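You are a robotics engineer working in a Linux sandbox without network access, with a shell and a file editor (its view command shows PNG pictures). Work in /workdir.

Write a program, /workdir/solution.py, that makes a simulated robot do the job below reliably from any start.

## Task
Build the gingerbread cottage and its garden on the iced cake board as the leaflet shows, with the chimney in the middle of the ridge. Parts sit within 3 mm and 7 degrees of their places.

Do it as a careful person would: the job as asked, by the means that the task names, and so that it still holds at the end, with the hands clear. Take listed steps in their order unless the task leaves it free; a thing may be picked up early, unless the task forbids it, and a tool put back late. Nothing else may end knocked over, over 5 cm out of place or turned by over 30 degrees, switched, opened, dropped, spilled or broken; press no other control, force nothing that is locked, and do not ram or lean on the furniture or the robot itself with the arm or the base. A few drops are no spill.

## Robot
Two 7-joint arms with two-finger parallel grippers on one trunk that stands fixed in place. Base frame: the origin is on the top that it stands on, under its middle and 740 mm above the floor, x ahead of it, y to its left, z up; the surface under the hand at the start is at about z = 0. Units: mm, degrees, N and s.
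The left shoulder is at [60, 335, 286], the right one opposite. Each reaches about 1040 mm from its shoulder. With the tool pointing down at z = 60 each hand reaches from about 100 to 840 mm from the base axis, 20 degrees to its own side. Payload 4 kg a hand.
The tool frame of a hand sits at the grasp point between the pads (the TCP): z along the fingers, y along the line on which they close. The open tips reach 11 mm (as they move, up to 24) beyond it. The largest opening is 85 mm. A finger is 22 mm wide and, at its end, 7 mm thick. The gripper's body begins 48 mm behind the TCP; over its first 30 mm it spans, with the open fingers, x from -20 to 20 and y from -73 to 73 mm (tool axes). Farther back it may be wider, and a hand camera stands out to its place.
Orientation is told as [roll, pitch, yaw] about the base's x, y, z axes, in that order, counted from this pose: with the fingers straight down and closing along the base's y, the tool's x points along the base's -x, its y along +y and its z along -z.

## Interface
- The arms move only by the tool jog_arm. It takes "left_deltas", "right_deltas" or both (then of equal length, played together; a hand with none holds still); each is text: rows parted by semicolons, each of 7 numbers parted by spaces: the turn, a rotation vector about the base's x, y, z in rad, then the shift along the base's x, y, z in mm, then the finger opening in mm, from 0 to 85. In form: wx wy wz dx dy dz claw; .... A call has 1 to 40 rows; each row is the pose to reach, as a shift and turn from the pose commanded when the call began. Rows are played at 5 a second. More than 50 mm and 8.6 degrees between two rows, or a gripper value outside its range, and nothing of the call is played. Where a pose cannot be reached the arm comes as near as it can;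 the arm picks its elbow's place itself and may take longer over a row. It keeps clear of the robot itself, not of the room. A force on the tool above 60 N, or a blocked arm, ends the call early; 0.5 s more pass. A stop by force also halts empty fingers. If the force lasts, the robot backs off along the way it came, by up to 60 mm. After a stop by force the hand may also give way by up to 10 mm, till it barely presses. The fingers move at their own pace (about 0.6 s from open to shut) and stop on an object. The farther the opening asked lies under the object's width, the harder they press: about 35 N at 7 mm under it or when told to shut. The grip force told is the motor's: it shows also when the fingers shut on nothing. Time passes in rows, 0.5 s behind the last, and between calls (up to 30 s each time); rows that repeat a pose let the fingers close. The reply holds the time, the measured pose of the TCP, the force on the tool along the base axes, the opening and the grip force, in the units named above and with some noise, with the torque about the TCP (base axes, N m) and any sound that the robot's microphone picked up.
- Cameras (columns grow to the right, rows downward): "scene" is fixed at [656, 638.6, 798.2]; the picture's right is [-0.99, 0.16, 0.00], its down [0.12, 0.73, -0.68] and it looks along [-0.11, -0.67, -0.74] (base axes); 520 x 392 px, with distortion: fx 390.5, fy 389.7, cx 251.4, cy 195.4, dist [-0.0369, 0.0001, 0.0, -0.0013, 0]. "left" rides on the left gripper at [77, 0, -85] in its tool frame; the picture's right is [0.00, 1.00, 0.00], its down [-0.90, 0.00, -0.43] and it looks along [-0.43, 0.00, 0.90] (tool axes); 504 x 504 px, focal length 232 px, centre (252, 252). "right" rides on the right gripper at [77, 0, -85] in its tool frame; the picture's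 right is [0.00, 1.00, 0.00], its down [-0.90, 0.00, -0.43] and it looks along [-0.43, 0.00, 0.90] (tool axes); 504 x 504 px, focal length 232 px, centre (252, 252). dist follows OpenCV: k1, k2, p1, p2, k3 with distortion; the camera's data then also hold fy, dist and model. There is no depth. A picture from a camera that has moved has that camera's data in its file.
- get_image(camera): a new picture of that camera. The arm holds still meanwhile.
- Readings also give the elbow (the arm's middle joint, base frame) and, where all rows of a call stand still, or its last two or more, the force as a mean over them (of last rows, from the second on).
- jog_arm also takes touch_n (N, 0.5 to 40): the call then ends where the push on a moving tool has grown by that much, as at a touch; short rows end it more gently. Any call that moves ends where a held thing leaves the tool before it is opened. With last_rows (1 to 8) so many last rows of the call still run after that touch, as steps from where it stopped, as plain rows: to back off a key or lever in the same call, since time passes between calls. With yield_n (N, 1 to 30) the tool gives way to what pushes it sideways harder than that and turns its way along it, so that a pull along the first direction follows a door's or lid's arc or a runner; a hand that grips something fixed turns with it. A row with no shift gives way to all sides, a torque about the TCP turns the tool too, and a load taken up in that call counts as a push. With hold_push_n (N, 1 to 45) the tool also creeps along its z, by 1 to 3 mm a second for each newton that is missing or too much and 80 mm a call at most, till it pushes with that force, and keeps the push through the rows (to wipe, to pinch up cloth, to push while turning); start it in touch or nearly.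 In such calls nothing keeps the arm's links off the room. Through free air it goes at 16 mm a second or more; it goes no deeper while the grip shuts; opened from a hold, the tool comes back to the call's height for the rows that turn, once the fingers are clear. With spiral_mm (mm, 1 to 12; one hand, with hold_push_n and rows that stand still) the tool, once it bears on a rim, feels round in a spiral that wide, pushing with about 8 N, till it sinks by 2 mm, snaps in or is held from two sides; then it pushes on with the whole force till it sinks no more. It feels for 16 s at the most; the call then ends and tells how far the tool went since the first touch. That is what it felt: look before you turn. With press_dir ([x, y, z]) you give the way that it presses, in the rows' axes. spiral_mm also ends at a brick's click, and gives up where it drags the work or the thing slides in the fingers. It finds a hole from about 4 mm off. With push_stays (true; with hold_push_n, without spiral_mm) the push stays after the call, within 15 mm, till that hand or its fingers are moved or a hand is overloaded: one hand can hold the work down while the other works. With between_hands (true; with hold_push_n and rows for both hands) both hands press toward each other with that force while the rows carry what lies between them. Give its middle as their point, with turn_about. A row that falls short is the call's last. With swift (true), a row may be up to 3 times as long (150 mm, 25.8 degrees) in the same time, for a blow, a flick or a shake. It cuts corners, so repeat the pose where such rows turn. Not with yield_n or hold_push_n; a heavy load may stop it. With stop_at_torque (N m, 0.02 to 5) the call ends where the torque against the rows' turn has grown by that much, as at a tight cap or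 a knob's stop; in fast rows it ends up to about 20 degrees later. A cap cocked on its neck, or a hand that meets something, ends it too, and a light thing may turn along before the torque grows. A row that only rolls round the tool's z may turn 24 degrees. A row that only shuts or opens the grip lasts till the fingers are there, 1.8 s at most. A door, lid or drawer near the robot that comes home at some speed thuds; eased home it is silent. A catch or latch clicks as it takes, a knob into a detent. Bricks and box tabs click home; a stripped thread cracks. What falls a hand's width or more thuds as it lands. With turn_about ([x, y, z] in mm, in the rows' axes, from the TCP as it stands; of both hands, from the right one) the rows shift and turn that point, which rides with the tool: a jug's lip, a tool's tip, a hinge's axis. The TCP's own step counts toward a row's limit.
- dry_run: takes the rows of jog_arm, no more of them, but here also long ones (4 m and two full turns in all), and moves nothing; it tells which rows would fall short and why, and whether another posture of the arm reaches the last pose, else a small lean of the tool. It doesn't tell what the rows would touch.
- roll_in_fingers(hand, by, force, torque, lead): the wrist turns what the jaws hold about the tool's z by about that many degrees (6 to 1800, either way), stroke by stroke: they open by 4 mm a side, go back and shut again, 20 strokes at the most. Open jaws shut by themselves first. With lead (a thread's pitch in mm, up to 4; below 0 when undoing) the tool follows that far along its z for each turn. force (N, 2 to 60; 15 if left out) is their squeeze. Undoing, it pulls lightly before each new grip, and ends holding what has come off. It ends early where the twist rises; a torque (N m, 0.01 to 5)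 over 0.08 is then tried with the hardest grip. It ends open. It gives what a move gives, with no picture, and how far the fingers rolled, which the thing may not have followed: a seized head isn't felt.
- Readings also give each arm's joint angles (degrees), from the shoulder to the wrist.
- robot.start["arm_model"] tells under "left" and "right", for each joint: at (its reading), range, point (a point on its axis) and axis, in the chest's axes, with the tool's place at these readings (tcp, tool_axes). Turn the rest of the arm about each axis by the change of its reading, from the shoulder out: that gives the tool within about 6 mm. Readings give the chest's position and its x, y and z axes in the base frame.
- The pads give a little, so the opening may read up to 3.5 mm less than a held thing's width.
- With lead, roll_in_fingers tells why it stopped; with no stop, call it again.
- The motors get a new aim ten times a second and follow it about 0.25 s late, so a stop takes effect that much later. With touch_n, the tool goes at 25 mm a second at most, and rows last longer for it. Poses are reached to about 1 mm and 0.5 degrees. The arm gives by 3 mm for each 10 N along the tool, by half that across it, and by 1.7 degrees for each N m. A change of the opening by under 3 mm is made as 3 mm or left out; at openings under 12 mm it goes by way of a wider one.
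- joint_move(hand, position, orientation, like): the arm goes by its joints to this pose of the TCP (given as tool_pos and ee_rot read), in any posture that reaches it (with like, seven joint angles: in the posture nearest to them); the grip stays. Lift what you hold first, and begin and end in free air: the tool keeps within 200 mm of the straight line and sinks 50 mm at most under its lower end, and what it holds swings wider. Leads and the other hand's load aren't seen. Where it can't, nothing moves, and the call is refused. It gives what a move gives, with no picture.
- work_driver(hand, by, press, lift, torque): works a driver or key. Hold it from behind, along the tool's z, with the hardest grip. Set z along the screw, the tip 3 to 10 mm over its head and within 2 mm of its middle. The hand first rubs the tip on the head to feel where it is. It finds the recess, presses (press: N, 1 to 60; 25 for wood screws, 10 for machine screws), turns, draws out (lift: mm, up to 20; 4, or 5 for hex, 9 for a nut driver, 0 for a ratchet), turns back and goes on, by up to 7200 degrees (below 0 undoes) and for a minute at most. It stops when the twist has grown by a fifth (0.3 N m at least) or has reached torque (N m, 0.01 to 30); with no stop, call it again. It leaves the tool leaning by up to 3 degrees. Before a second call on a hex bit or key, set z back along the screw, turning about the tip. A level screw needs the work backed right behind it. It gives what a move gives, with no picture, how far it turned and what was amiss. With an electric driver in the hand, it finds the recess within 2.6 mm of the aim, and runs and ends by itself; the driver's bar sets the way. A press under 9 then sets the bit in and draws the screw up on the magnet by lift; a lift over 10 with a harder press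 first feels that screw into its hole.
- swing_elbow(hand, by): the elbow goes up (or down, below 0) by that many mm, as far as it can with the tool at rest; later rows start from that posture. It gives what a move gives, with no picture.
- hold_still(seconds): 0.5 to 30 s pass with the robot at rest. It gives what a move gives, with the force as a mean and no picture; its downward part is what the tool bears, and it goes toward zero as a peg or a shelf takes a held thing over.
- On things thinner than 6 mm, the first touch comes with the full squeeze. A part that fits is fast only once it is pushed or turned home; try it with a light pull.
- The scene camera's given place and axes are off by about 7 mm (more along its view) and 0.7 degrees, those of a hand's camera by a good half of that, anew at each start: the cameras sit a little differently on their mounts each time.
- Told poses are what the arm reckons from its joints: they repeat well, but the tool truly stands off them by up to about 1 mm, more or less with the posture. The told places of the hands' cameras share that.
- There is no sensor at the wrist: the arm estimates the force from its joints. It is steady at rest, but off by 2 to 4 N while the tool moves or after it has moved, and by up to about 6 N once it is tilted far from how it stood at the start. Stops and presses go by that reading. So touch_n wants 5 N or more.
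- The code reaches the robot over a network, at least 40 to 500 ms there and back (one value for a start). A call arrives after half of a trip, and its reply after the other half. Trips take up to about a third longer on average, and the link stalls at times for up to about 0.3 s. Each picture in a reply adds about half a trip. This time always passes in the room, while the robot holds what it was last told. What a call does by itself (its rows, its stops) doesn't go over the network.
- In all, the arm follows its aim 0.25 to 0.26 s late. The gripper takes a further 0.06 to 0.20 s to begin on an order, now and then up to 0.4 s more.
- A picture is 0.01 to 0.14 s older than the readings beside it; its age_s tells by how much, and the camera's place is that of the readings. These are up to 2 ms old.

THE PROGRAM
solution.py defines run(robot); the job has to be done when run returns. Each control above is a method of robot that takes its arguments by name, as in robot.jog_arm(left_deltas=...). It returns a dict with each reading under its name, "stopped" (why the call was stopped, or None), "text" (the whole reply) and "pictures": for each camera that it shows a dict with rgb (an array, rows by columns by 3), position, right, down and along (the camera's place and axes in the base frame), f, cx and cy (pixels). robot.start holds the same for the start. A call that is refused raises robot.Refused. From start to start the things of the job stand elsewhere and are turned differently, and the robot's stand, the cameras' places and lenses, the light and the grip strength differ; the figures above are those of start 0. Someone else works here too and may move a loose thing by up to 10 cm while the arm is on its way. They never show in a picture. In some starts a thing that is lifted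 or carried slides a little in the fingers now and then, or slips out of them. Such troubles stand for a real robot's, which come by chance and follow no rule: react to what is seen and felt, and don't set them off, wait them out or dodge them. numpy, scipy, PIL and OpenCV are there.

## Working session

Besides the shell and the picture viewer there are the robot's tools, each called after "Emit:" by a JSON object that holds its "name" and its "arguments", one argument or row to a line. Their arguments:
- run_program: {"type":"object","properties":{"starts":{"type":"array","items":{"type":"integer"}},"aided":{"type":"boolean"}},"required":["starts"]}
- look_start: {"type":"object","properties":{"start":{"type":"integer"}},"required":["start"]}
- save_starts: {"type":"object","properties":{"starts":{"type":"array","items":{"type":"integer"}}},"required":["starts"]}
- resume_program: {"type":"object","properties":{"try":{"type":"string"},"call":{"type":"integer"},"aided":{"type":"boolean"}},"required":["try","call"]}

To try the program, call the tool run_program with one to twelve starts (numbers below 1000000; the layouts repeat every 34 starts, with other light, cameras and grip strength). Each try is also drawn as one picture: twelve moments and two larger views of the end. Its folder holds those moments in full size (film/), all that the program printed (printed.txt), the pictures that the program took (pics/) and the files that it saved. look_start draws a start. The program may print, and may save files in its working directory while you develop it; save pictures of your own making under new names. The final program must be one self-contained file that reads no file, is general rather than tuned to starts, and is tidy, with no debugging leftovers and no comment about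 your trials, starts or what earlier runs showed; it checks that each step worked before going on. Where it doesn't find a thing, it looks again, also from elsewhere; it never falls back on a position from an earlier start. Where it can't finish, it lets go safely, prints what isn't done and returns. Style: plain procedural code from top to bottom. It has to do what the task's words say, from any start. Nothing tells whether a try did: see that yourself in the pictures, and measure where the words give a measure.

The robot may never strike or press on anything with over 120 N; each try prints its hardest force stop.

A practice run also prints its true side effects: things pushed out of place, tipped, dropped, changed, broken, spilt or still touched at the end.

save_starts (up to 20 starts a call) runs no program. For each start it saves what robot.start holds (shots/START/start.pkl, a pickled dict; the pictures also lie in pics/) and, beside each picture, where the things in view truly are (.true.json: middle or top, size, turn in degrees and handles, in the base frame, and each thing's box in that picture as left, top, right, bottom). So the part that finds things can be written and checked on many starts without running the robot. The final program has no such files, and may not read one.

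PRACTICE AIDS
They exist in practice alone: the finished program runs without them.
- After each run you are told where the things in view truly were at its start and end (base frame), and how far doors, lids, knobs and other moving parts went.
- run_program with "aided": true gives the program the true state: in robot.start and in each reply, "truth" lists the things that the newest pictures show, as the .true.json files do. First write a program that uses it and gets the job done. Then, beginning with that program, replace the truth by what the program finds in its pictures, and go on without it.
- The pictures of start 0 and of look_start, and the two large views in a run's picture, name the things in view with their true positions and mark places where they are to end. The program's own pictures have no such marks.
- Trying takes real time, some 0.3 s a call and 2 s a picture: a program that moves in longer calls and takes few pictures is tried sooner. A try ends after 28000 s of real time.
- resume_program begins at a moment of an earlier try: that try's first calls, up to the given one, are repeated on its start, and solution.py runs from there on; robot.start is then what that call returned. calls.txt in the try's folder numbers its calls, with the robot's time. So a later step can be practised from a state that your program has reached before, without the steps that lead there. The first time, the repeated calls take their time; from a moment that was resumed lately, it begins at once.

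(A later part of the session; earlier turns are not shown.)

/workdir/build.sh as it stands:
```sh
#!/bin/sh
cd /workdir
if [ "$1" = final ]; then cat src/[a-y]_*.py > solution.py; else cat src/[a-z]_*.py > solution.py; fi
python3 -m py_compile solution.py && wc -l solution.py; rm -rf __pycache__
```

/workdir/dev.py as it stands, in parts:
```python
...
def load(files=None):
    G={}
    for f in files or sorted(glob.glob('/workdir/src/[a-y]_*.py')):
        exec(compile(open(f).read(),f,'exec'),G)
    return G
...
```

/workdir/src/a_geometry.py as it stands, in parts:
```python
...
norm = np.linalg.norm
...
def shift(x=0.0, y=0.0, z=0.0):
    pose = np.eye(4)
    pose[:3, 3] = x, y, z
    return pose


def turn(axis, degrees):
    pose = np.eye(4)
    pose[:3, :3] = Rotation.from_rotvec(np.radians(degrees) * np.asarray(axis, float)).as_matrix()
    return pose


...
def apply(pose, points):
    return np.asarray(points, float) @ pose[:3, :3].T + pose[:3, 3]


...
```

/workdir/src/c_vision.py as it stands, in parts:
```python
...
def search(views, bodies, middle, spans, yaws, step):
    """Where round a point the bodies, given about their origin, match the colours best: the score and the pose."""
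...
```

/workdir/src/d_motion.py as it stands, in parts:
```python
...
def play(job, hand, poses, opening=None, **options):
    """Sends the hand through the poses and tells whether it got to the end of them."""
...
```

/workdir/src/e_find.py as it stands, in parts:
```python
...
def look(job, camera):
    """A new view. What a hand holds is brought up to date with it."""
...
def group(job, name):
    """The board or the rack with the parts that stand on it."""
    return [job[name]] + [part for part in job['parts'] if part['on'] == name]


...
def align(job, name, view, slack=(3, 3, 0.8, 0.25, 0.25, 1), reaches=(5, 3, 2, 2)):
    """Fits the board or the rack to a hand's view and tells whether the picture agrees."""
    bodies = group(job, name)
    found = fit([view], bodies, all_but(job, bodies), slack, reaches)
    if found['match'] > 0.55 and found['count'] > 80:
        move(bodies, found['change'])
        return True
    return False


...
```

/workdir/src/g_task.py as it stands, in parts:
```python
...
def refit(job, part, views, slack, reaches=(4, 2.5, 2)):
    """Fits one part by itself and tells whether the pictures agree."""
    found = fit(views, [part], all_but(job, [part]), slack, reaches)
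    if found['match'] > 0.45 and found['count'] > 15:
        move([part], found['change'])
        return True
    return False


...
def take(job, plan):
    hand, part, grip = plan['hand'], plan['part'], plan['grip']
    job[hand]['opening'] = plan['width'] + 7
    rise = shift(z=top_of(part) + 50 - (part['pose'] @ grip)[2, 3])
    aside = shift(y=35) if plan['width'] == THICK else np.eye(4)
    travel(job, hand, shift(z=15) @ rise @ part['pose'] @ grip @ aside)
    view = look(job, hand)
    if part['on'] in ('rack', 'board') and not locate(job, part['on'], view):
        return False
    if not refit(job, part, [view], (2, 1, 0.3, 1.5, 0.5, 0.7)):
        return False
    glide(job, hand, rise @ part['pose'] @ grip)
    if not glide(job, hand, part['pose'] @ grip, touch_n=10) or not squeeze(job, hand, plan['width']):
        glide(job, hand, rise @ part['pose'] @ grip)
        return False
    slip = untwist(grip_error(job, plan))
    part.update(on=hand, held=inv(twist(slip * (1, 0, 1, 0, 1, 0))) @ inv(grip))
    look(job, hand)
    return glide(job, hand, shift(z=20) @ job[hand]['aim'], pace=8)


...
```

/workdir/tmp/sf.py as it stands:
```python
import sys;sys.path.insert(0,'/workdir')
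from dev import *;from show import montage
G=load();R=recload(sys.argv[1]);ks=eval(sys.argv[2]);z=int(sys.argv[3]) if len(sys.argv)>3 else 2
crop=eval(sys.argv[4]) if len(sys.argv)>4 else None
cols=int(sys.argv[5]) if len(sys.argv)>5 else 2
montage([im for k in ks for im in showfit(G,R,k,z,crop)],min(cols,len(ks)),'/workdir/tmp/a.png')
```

View /workdir/runs/012_start2/film.png

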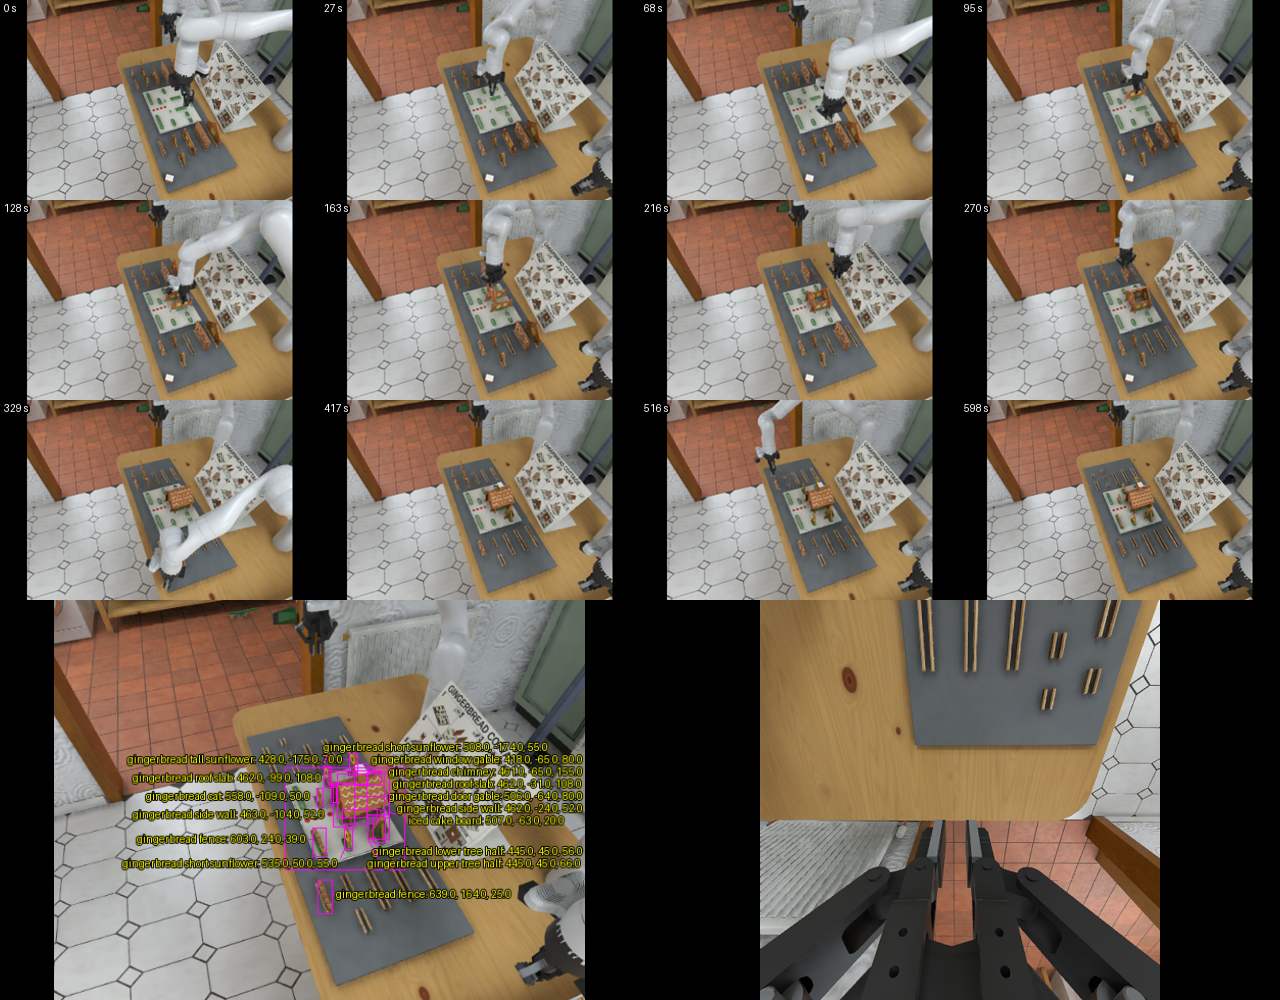

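```bash
cd /workdir && python3 tmp/sf.py runs/012_start2 "[50,51,53,57,58,60]" 2 "(60,60,444,400)" 3; python3 - <<'EOF'
import pickle
R=pickle.load(open('runs/012_start2/rec.pkl','rb'))
for c,T in R['truth']:
    if 108<=c<=142: print(c,[(t['centre'],t['yaw'],t['tilt']) for t in T if 'slab' in t['name'] and t['centre'][2]>60])
EOF
```

```text
108 [([444.0, 181.0, 73.0], 91.0, 0)]
109 [([461.0, -102.0, 134.0], 1.0, 33)]
110 [([461.0, -102.0, 134.0], 1.0, 33)]
111 [([461.0, -101.0, 135.0], 1.0, 33)]
112 [([461.0, -103.0, 118.0], 1.0, 38)]
113 [([461.0, -103.0, 118.0], 1.0, 38)]
114 [([461.0, -96.0, 119.0], 1.0, 37)]
115 [([461.0, -96.0, 119.0], 1.0, 36)]
116 [([461.0, -92.0, 114.0], 1.0, 45)]
117 [([461.0, -92.0, 114.0], 1.0, 45)]
118 [([461.0, -92.0, 114.0], 1.0, 45)]
119 [([461.0, -92.0, 114.0], 1.0, 45)]
120 [([461.0, -92.0, 114.0], 1.0, 45)]
121 [([461.0, -92.0, 114.0], 1.0, 45)]
122 [([461.0, -92.0, 114.0], 1.0, 45)]
123 [([461.0, -92.0, 114.0], 1.0, 45)]
124 [([461.0, -92.0, 114.0], 1.0, 45)]
125 [([461.0, -92.0, 114.0], 1.0, 45)]
126 [([461.0, -92.0, 114.0], 1.0, 45)]
127 [([461.0, -92.0, 114.0], 1.0, 45)]
128 [([449.0, -309.0, 73.0], 91.0, 0), ([461.0, -92.0, 114.0], 1.0, 45)]
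129 [([463.0, -20.0, 138.0], -179.0, 25), ([461.0, -92.0, 114.0], 1.0, 45)]
130 [([463.0, -20.0, 138.0], -179.0, 25), ([461.0, -92.0, 114.0], 1.0, 45)]
131 [([462.0, -20.0, 138.0], -179.0, 25), ([461.0, -92.0, 114.0], 1.0, 45)]
132 [([462.0, -20.0, 117.0], -179.0, 25), ([461.0, -92.0, 114.0], 1.0, 45)]
133 [([462.0, -20.0, 117.0], -179.0, 25), ([461.0, -92.0, 114.0], 1.0, 45)]
134 [([462.0, -22.0, 115.0], -179.0, 27), ([461.0, -92.0, 114.0], 1.0, 45)]
135 [([462.0, -26.0, 113.0], -179.0, 34), ([462.0, -99.0, 108.0], 1.0, 45)]
136 [([462.0, -31.0, 108.0], -179.0, 45), ([462.0, -99.0, 108.0], 1.0, 45)]
137 [([462.0, -31.0, 108.0], -179.0, 45), ([462.0, -99.0, 108.0], 1.0, 45)]
138 [([462.0, -31.0, 108.0], -179.0, 45), ([462.0, -99.0, 108.0], 1.0, 45)]
139 [([462.0, -31.0, 108.0], -179.0, 45), ([462.0, -99.0, 108.0], 1.0, 45)]
140 [([462.0, -31.0, 108.0], -179.0, 45), ([462.0, -99.0, 108.0], 1.0, 45)]
141 [([462.0, -31.0, 108.0], -179.0, 45), ([462.0, -99.0, 108.0], 1.0, 45)]
142 [([462.0, -31.0, 108.0], -179.0, 45), ([462.0, -99.0, 108.0], 1.0, 45)]
```

View /workdir/tmp/a.png

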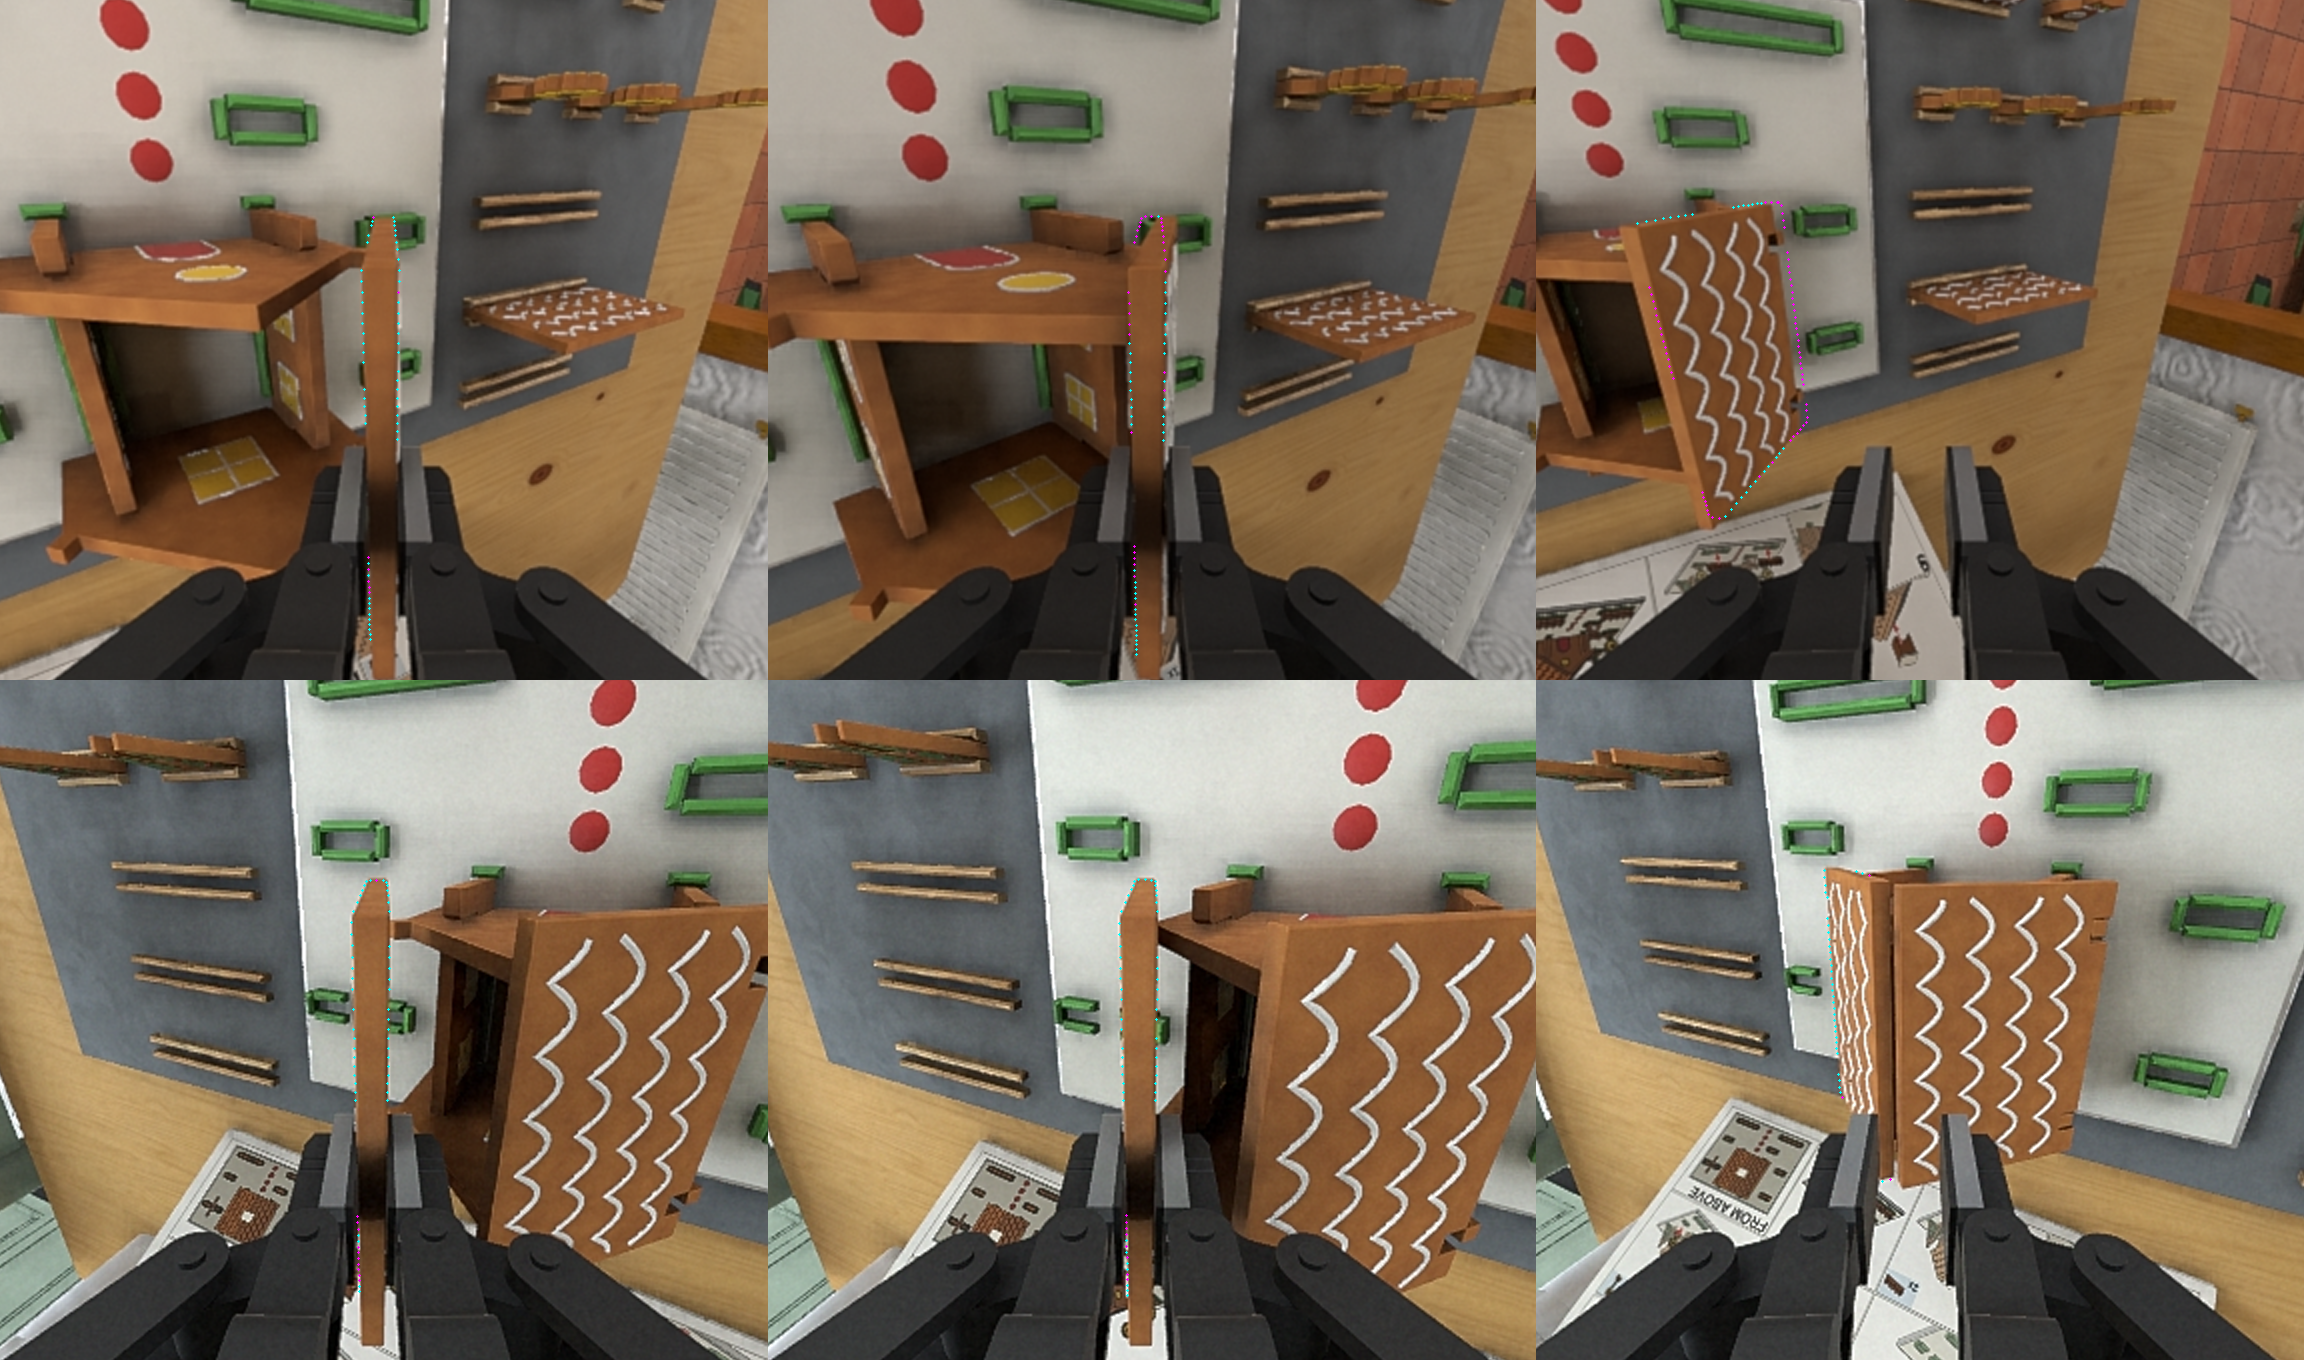

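```bash
cd /workdir && python3 - <<'EOF'
s=open('src/g_task.py').read()
s=s.replace("found['count'] > 15","found['count'] > 8")
s=s.replace("""    view = look(job, hand)
    refit(job, part, [view], (1, 0.7, 1, 0.5, 0.7, 0.3))
    let_go""","""    if part['kind'] == 'roof slab':
        play(job, hand, [job[hand]['aim'] @ shift(x=x) for x in (0.9, 1.8, 1.8, 0.9, 0, -0.9, -1.8, -1.8, -0.9, 0, 0)])
    view = look(job, hand)
    refit(job, part, [view], (1, 0.7, 1, 0.5, 0.7, 0.3))
    let_go""")
open('src/g_task.py','w').write(s)
EOF
cat > check.py <<'EOF'
"""End-state check of tries against the truth that the harness recorded."""
import sys,pickle,numpy as np,re,glob
sys.path.insert(0,'/workdir')
from dev import load
G=load();shift,turn,apply,inv,Z=(G[k] for k in('shift','turn','apply','inv','Z'))
def centre(kind):
    pr=G['CHIMNEY'] if kind=='chimney' else [G['prism'](G['KINDS'][kind][0],7.,'brown')]
    d=G['dots_of']([dict(pose=np.eye(4),prisms=pr)]);return (d.min(0)+d.max(0))/2
def same(kind,name): return kind.split()[-1] in name and kind.split()[0] in name
def judge(T):
    b=[t for t in T if 'board' in t['name']][0];B=shift(*b['centre'][:2],23)@turn(Z,b['yaw']);out=[]
    for kind,place in G['STEPS']:
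        P=B@place;c=apply(P,centre(kind));C=[t for t in T if same(kind,t['name'])]
        if not C: out.append((kind,None,None,None));continue
        t=min(C,key=lambda t:np.linalg.norm(t['centre']-c))
        out.append((kind,np.linalg.norm(t['centre']-c),(t['yaw']-G['heading'](P)+90)%180-90,abs(t.get('tilt',0)-(45 if 'slab' in kind else 0)) if 'tilt' in t else 0))
    return out
def show(o):
    bad=[f"{k}: unseen" if d is None else f"{k}: {d:.1f}mm yaw {y:.0f} tilt {t}" for k,d,y,t in o if d is None or d>2.6 or abs(y)>5 or t>5]
    ok=[x for x in o if x[1] is not None]
    return ('BAD '+'; '.join(bad) if bad else 'OK')+'  | worst %.1f mm (%s), yaw %.0f, tilt %.0f'%(max(x[1] for x in ok),max(ok,key=lambda x:x[1])[0],max(abs(x[2]) for x in ok),max(x[3] for x in ok))
if __name__=='__main__':
  for run in sys.argv[1:]:
    R=pickle.load(open(run+'/rec.pkl','rb'))
    L=[T for c,T in R['truth'] if c==-1]
    T=list({(t['name'],tuple(t['centre'])):t for X in L for t in X}.values())
    print(run,show(judge(T)) if T else 'no truth',open(run+'/log.txt').read().strip().split('\n')[-1])
EOF
cat > brief.py <<'EOF'
"""Shows only the notable lines of a try's log."""
import sys,re,numpy as np
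for run in sys.argv[1:]:
    print('==',run);plan=None
    for l in open(run+'/log.txt'):
        l=l.rstrip();show=False
        if 'PLAN' in l: plan=l;continue
        if re.search('STOPPED|HEARD|JOINTS|LOWGRIP|REFUSED|False|Error|Traceback|File|NOTE',l): show=True
        m=re.search(r'true-est \[([^\]]*)\]',l)
        if m and np.abs(np.array(m.group(1).split(),float)).max()>2.4: show=True
        m=re.search(r' m ([\d.]+) n (\d+)',l)
        if m and float(m.group(1))<0.6: show=True
        if show:
            if plan: print(plan[:110]);plan=None
            print(re.sub(r' +',' ',l)[:170])
EOF
python3 check.py runs/012_start2; ./build.sh
```

```text
runs/012_start2 BAD fence: 170.3mm yaw 0 tilt 0  | worst 170.3 mm (fence), yaw 0, tilt 0 312 END real 764
981 solution.py
```

Emit:
{"name": "run_program", "arguments": {
  "starts": [0,3,4,5,7,10],
  "aided": true
}}

```text
start 0: the program ran to its end; ended at 740 s after 344 calls; force stops 0; side effects: none; picture: runs/013_start0/film.png
truly, at the start (base frame, mm): iced cake board middle [546.0, 35.0, 20.0], turned -93.0 degrees; gingerbread side wall middle [509.0, -204.0, 38.0], turned 91.0 degrees; gingerbread side wall middle [502.0, 286.0, 38.0], turned 91.0 degrees; gingerbread door gable middle [379.0, -206.0, 66.0], turned 91.0 degrees; gingerbread window gable middle [372.0, 284.0, 66.0], turned 91.0 degrees; gingerbread roof slab middle [444.0, -205.0, 53.0], turned 91.0 degrees; gingerbread roof slab middle [437.0, 285.0, 53.0], turned 91.0 degrees; gingerbread lower tree half middle [568.0, 257.0, 42.0], turned 91.0 degrees; gingerbread upper tree half middle [566.0, 352.0, 52.0], turned 91.0 degrees; gingerbread tall sunflower middle [576.0, -303.0, 56.0], turned 91.0 degrees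; gingerbread short sunflower middle [575.0, -233.0, 41.0], turned 91.0 degrees; gingerbread short sunflower middle [574.0, -163.0, 41.0], turned 91.0 degrees; gingerbread cat middle [640.0, -277.0, 36.0], turned 91.0 degrees; gingerbread fence middle [639.0, -182.0, 25.0], turned 91.0 degrees; gingerbread fence middle [633.0, 268.0, 25.0], turned 91.0 degrees; gingerbread chimney middle [674.0, 322.0, 29.0], turned -75.0 degrees
truly, at the end (base frame, mm): iced cake board middle [546.0, 35.0, 20.0], turned -93.0 degrees; gingerbread side wall middle [593.0, 73.0, 52.0], turned 176.0 degrees; gingerbread door gable middle [547.0, 35.0, 80.0], turned -94.0 degrees; gingerbread window gable middle [635.0, 30.0, 80.0], turned -94.0 degrees; gingerbread roof slab middle [592.0, 66.0, 108.0], turned 176.0 degrees; gingerbread roof slab middle [588.0, -1.0, 108.0], turned -4.0 degrees; gingerbread lower tree half middle [599.0, -77.0, 56.0], turned 87.0 degrees; gingerbread upper tree half middle [599.0, -77.0, 66.0], turned 177.0 degrees; gingerbread tall sunflower middle [631.0, 142.0, 70.0], turned -93.0 degrees; gingerbread short sunflower middle [552.0, 147.0, 55.0], turned -93.0 degrees; gingerbread short sunflower middle [509.0, -76.0, 55.0], turned 87.0 degrees; gingerbread cat middle [498.0, 85.0, 50.0], turned -93.0 degrees; gingerbread fence middle [452.0, 124.0, 39.0], turned 87.0 degrees; gingerbread fence middle [443.0, -45.0, 39.0], turned 87.0 degrees; gingerbread chimney middle [590.0, 33.0, 155.0], turned 86.0 degrees; sponge middle [365.0, 705.0, 156.0]

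start 3: the program ran to its end; ended at 616 s after 313 calls; force stops 0; side effects: none; picture: runs/013_start3/film.png
truly, at the start (base frame, mm): iced cake board middle [454.0, -34.0, 20.0], turned 89.0 degrees; gingerbread side wall middle [453.0, -279.0, 38.0], turned 89.0 degrees; gingerbread side wall middle [464.0, 211.0, 38.0], turned 89.0 degrees; gingerbread door gable middle [323.0, -276.0, 66.0], turned 89.0 degrees; gingerbread window gable middle [334.0, 214.0, 66.0], turned 89.0 degrees; gingerbread roof slab middle [388.0, -278.0, 53.0], turned 89.0 degrees; gingerbread roof slab middle [399.0, 212.0, 53.0], turned 89.0 degrees; gingerbread lower tree half middle [529.0, 179.0, 42.0], turned 89.0 degrees; gingerbread upper tree half middle [531.0, 274.0, 52.0], turned 89.0 degrees; gingerbread tall sunflower middle [515.0, -381.0, 56.0], turned 89.0 degrees; gingerbread short sunflower middle [517.0, -311.0, 41.0], turned 89.0 degrees; gingerbread short sunflower middle [519.0, -241.0, 41.0], turned 89.0 degrees; gingerbread cat middle [581.0, -357.0, 36.0], turned 89.0 degrees; gingerbread fence middle [583.0, -262.0, 25.0], turned 89.0 degrees; gingerbread fence middle [594.0, 188.0, 25.0], turned 89.0 degrees; gingerbread chimney middle [564.0, 339.0, 29.0], turned 51.0 degrees
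truly, at the end (base frame, mm): iced cake board middle [453.0, -34.0, 20.0], turned 89.0 degrees; gingerbread side wall middle [407.0, -74.0, 52.0], turned 179.0 degrees; gingerbread side wall middle [410.0, 6.0, 52.0], turned 179.0 degrees; gingerbread door gable middle [453.0, -35.0, 80.0], turned 89.0 degrees; gingerbread window gable middle [364.0, -33.0, 80.0], turned 88.0 degrees; gingerbread roof slab middle [410.0, -1.0, 108.0], turned 179.0 degrees; gingerbread roof slab middle [406.0, -62.0, 114.0], turned -1.0 degrees; gingerbread lower tree half middle [395.0, 75.0, 56.0], turned -91.0 degrees; gingerbread upper tree half middle [395.0, 76.0, 66.0], turned 179.0 degrees; gingerbread tall sunflower middle [371.0, -144.0, 70.0], turned 88.0 degrees; gingerbread short sunflower middle [451.0, -146.0, 55.0], turned 89.0 degrees; gingerbread short sunflower middle [486.0, 78.0, 55.0], turned 89.0 degrees; gingerbread cat middle [503.0, -82.0, 50.0], turned 89.0 degrees; gingerbread fence middle [583.0, -262.0, 25.0], turned 89.0 degrees; gingerbread fence middle [594.0, 188.0, 25.0], turned 89.0 degrees; gingerbread chimney middle [408.0, -34.0, 156.0], turned -91.0 degrees

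start 4: the program ran to its end; ended at 740 s after 311 calls; force stops 0; side effects: none; picture: runs/013_start4/film.png
truly, at the start (base frame, mm): iced cake board middle [509.0, 137.0, 20.0], turned 90.0 degrees; gingerbread side wall middle [513.0, -108.0, 38.0], turned 90.0 degrees; gingerbread side wall middle [514.0, 382.0, 38.0], turned 90.0 degrees; gingerbread door gable middle [383.0, -108.0, 66.0], turned 90.0 degrees; gingerbread window gable middle [384.0, 382.0, 66.0], turned 90.0 degrees; gingerbread roof slab middle [448.0, -108.0, 53.0], turned 90.0 degrees; gingerbread roof slab middle [449.0, 382.0, 53.0], turned 90.0 degrees; gingerbread lower tree half middle [579.0, 352.0, 42.0], turned 90.0 degrees; gingerbread upper tree half middle [580.0, 447.0, 52.0], turned 90.0 degrees; gingerbread tall sunflower middle [578.0, -208.0, 56.0], turned 90.0 degrees; gingerbread short sunflower middle [578.0, -138.0, 41.0], turned 90.0 degrees; gingerbread short sunflower middle [578.0, -68.0, 41.0], turned 90.0 degrees; gingerbread cat middle [643.0, -184.0, 36.0], turned 90.0 degrees; gingerbread fence middle [643.0, -89.0, 25.0], turned 90.0 degrees; gingerbread fence middle [644.0, 361.0, 25.0], turned 90.0 degrees; gingerbread chimney middle [646.0, 542.0, 29.0], turned 63.0 degrees
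truly, at the end (base frame, mm): iced cake board middle [509.0, 137.0, 20.0], turned 90.0 degrees; gingerbread side wall middle [464.0, 97.0, 52.0], turned 0.0 degrees; gingerbread side wall middle [464.0, 177.0, 52.0], turned 180.0 degrees; gingerbread door gable middle [508.0, 137.0, 80.0], turned 90.0 degrees; gingerbread window gable middle [420.0, 138.0, 80.0], turned 90.0 degrees; gingerbread roof slab middle [466.0, 165.0, 114.0], turned 180.0 degrees; gingerbread roof slab middle [463.0, 104.0, 108.0], turned 0.0 degrees; gingerbread upper tree half middle [448.0, 246.0, 66.0], turned -180.0 degrees; gingerbread tall sunflower middle [429.0, 26.0, 70.0], turned 90.0 degrees; gingerbread short sunflower middle [509.0, 25.0, 55.0], turned 90.0 degrees; gingerbread short sunflower middle [539.0, 249.0, 55.0], turned 90.0 degrees; gingerbread cat middle [559.0, 90.0, 50.0], turned 90.0 degrees; gingerbread fence middle [643.0, -89.0, 25.0], turned 90.0 degrees; gingerbread fence middle [607.0, 222.0, 39.0], turned 90.0 degrees; gingerbread chimney middle [464.0, 137.0, 156.0], turned -90.0 degrees; sponge middle [365.0, 805.0, 156.0]

start 5: the program ran to its end; ended at 361 s after 179 calls; force stops 0; side effects: gc trunk is still touched; picture: runs/013_start5/film.png
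truly, at the start (base frame, mm): iced cake board middle [549.0, -3.0, 20.0], turned -170.0 degrees; gingerbread side wall middle [505.0, -250.0, 38.0], turned 90.0 degrees; gingerbread side wall middle [505.0, 240.0, 38.0], turned 90.0 degrees; gingerbread door gable middle [375.0, -250.0, 66.0], turned 90.0 degrees; gingerbread window gable middle [375.0, 240.0, 66.0], turned 90.0 degrees; gingerbread roof slab middle [440.0, -250.0, 53.0], turned 90.0 degrees; gingerbread roof slab middle [440.0, 240.0, 53.0], turned 90.0 degrees; gingerbread lower tree half middle [570.0, 210.0, 42.0], turned 90.0 degrees; gingerbread upper tree half middle [570.0, 305.0, 52.0], turned 90.0 degrees; gingerbread tall sunflower middle [570.0, -350.0, 56.0], turned 90.0 degrees; gingerbread short sunflower middle [570.0, -280.0, 41.0], turned 90.0 degrees; gingerbread short sunflower middle [570.0, -210.0, 41.0], turned 90.0 degrees; gingerbread cat middle [635.0, -325.0, 36.0], turned 90.0 degrees; gingerbread fence middle [635.0, -230.0, 25.0], turned 90.0 degrees; gingerbread fence middle [635.0, 220.0, 25.0], turned 90.0 degrees; gingerbread chimney middle [662.0, 393.0, 29.0], turned 83.0 degrees
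truly, at the end (base frame, mm): iced cake board middle [549.0, -3.0, 20.0], turned -170.0 degrees; gingerbread side wall middle [597.0, -41.0, 52.0], turned 100.0 degrees; gingerbread side wall middle [517.0, -54.0, 52.0], turned 99.0 degrees; gingerbread door gable middle [550.0, -4.0, 80.0], turned -170.0 degrees; gingerbread window gable middle [564.0, -90.0, 80.0], turned -171.0 degrees; gingerbread roof slab middle [527.0, -55.0, 111.0], turned -85.0 degrees; gingerbread roof slab middle [591.0, -42.0, 108.0], turned 100.0 degrees; gingerbread lower tree half middle [454.0, -78.0, 72.0], turned -170.0 degrees; gingerbread upper tree half middle [570.0, 305.0, 52.0], turned 90.0 degrees; gingerbread tall sunflower middle [570.0, -350.0, 56.0], turned 90.0 degrees; gingerbread short sunflower middle [570.0, -280.0, 41.0], turned 90.0 degrees; gingerbread short sunflower middle [570.0, -210.0, 41.0], turned 90.0 degrees; gingerbread cat middle [635.0, -325.0, 36.0], turned 90.0 degrees; gingerbread fence middle [635.0, -230.0, 25.0], turned 90.0 degrees; gingerbread fence middle [635.0, 220.0, 25.0], turned 90.0 degrees; gingerbread chimney middle [635.0, 304.0, 29.0], turned 87.0 degrees

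start 7: the program ran to its end; ended at 731 s after 331 calls; force stops 0; side effects: none; picture: runs/013_start7/film.png
truly, at the start (base frame, mm): iced cake board middle [496.0, 35.0, 20.0], turned 90.0 degrees; gingerbread side wall middle [501.0, -210.0, 38.0], turned 90.0 degrees; gingerbread side wall middle [501.0, 280.0, 38.0], turned 90.0 degrees; gingerbread door gable middle [371.0, -210.0, 66.0], turned 90.0 degrees; gingerbread window gable middle [371.0, 280.0, 66.0], turned 90.0 degrees; gingerbread roof slab middle [436.0, -210.0, 53.0], turned 90.0 degrees; gingerbread roof slab middle [436.0, 280.0, 53.0], turned 90.0 degrees; gingerbread lower tree half middle [566.0, 250.0, 42.0], turned 90.0 degrees; gingerbread upper tree half middle [566.0, 345.0, 52.0], turned 90.0 degrees; gingerbread tall sunflower middle [566.0, -310.0, 56.0], turned 90.0 degrees; gingerbread short sunflower middle [566.0, -240.0, 41.0], turned 90.0 degrees; gingerbread short sunflower middle [566.0, -170.0, 41.0], turned 90.0 degrees; gingerbread cat middle [631.0, -285.0, 36.0], turned 90.0 degrees; gingerbread fence middle [631.0, -190.0, 25.0], turned 90.0 degrees; gingerbread fence middle [631.0, 260.0, 25.0], turned 90.0 degrees; gingerbread chimney middle [704.0, 84.0, 16.0], turned 40.0 degrees
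truly, at the end (base frame, mm): iced cake board middle [496.0, 35.0, 20.0], turned 90.0 degrees; gingerbread side wall middle [450.0, -6.0, 52.0], turned 0.0 degrees; gingerbread side wall middle [450.0, 74.0, 52.0], turned 180.0 degrees; gingerbread door gable middle [494.0, 35.0, 80.0], turned 90.0 degrees; gingerbread window gable middle [406.0, 34.0, 80.0], turned 90.0 degrees; gingerbread roof slab middle [450.0, 68.0, 108.0], turned -180.0 degrees; gingerbread roof slab middle [450.0, 0.0, 108.0], turned 0.0 degrees; gingerbread lower tree half middle [435.0, 142.0, 56.0], turned -90.0 degrees; gingerbread upper tree half middle [434.0, 142.0, 66.0], turned 180.0 degrees; gingerbread short sunflower middle [495.0, -76.0, 55.0], turned 90.0 degrees; gingerbread short sunflower middle [525.0, 147.0, 55.0], turned -90.0 degrees; gingerbread cat middle [546.0, -13.0, 50.0], turned 90.0 degrees; gingerbread fence middle [631.0, -190.0, 25.0], turned 90.0 degrees; gingerbread fence middle [593.0, 119.0, 39.0], turned 90.0 degrees; gingerbread chimney middle [451.0, 34.0, 155.0], turned -90.0 degrees; sponge middle [365.0, 705.0, 156.0]

start 10: the program ran to its end; ended at 618 s after 321 calls; force stops 0; side effects: none; picture: runs/013_start10/film.png
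truly, at the start (base frame, mm): iced cake board middle [507.0, 37.0, 20.0], turned 90.0 degrees; gingerbread side wall middle [511.0, -208.0, 38.0], turned 90.0 degrees; gingerbread side wall middle [513.0, 282.0, 38.0], turned 90.0 degrees; gingerbread door gable middle [381.0, -207.0, 66.0], turned 90.0 degrees; gingerbread window gable middle [383.0, 283.0, 66.0], turned 90.0 degrees; gingerbread roof slab middle [446.0, -208.0, 53.0], turned 90.0 degrees; gingerbread roof slab middle [448.0, 282.0, 53.0], turned 90.0 degrees; gingerbread lower tree half middle [578.0, 252.0, 42.0], turned 90.0 degrees; gingerbread upper tree half middle [578.0, 347.0, 52.0], turned 90.0 degrees; gingerbread tall sunflower middle [575.0, -308.0, 56.0], turned 90.0 degrees; gingerbread short sunflower middle [575.0, -238.0, 41.0], turned 90.0 degrees; gingerbread short sunflower middle [576.0, -168.0, 41.0], turned 90.0 degrees; gingerbread cat middle [640.0, -283.0, 36.0], turned 90.0 degrees; gingerbread fence middle [641.0, -188.0, 25.0], turned 90.0 degrees; gingerbread fence middle [643.0, 262.0, 25.0], turned 90.0 degrees; gingerbread chimney middle [676.0, 91.0, 29.0], turned -122.0 degrees
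truly, at the end (base frame, mm): iced cake board middle [507.0, 37.0, 20.0], turned 90.0 degrees; gingerbread side wall middle [462.0, -3.0, 52.0], turned 0.0 degrees; gingerbread side wall middle [463.0, 77.0, 52.0], turned 179.0 degrees; gingerbread door gable middle [507.0, 37.0, 80.0], turned -91.0 degrees; gingerbread window gable middle [418.0, 38.0, 80.0], turned 89.0 degrees; gingerbread roof slab middle [463.0, 71.0, 108.0], turned 180.0 degrees; gingerbread roof slab middle [462.0, 3.0, 108.0], turned 0.0 degrees; gingerbread lower tree half middle [448.0, 146.0, 56.0], turned -90.0 degrees; gingerbread upper tree half middle [448.0, 146.0, 66.0], turned 180.0 degrees; gingerbread tall sunflower middle [427.0, -75.0, 70.0], turned 90.0 degrees; gingerbread short sunflower middle [506.0, -76.0, 55.0], turned 90.0 degrees; gingerbread short sunflower middle [538.0, 148.0, 55.0], turned -90.0 degrees; gingerbread cat middle [557.0, -12.0, 50.0], turned 90.0 degrees; gingerbread fence middle [605.0, -48.0, 39.0], turned 90.0 degrees; gingerbread fence middle [643.0, 262.0, 25.0], turned 90.0 degrees; gingerbread chimney middle [461.0, 37.0, 155.0], turned 90.0 degrees
```

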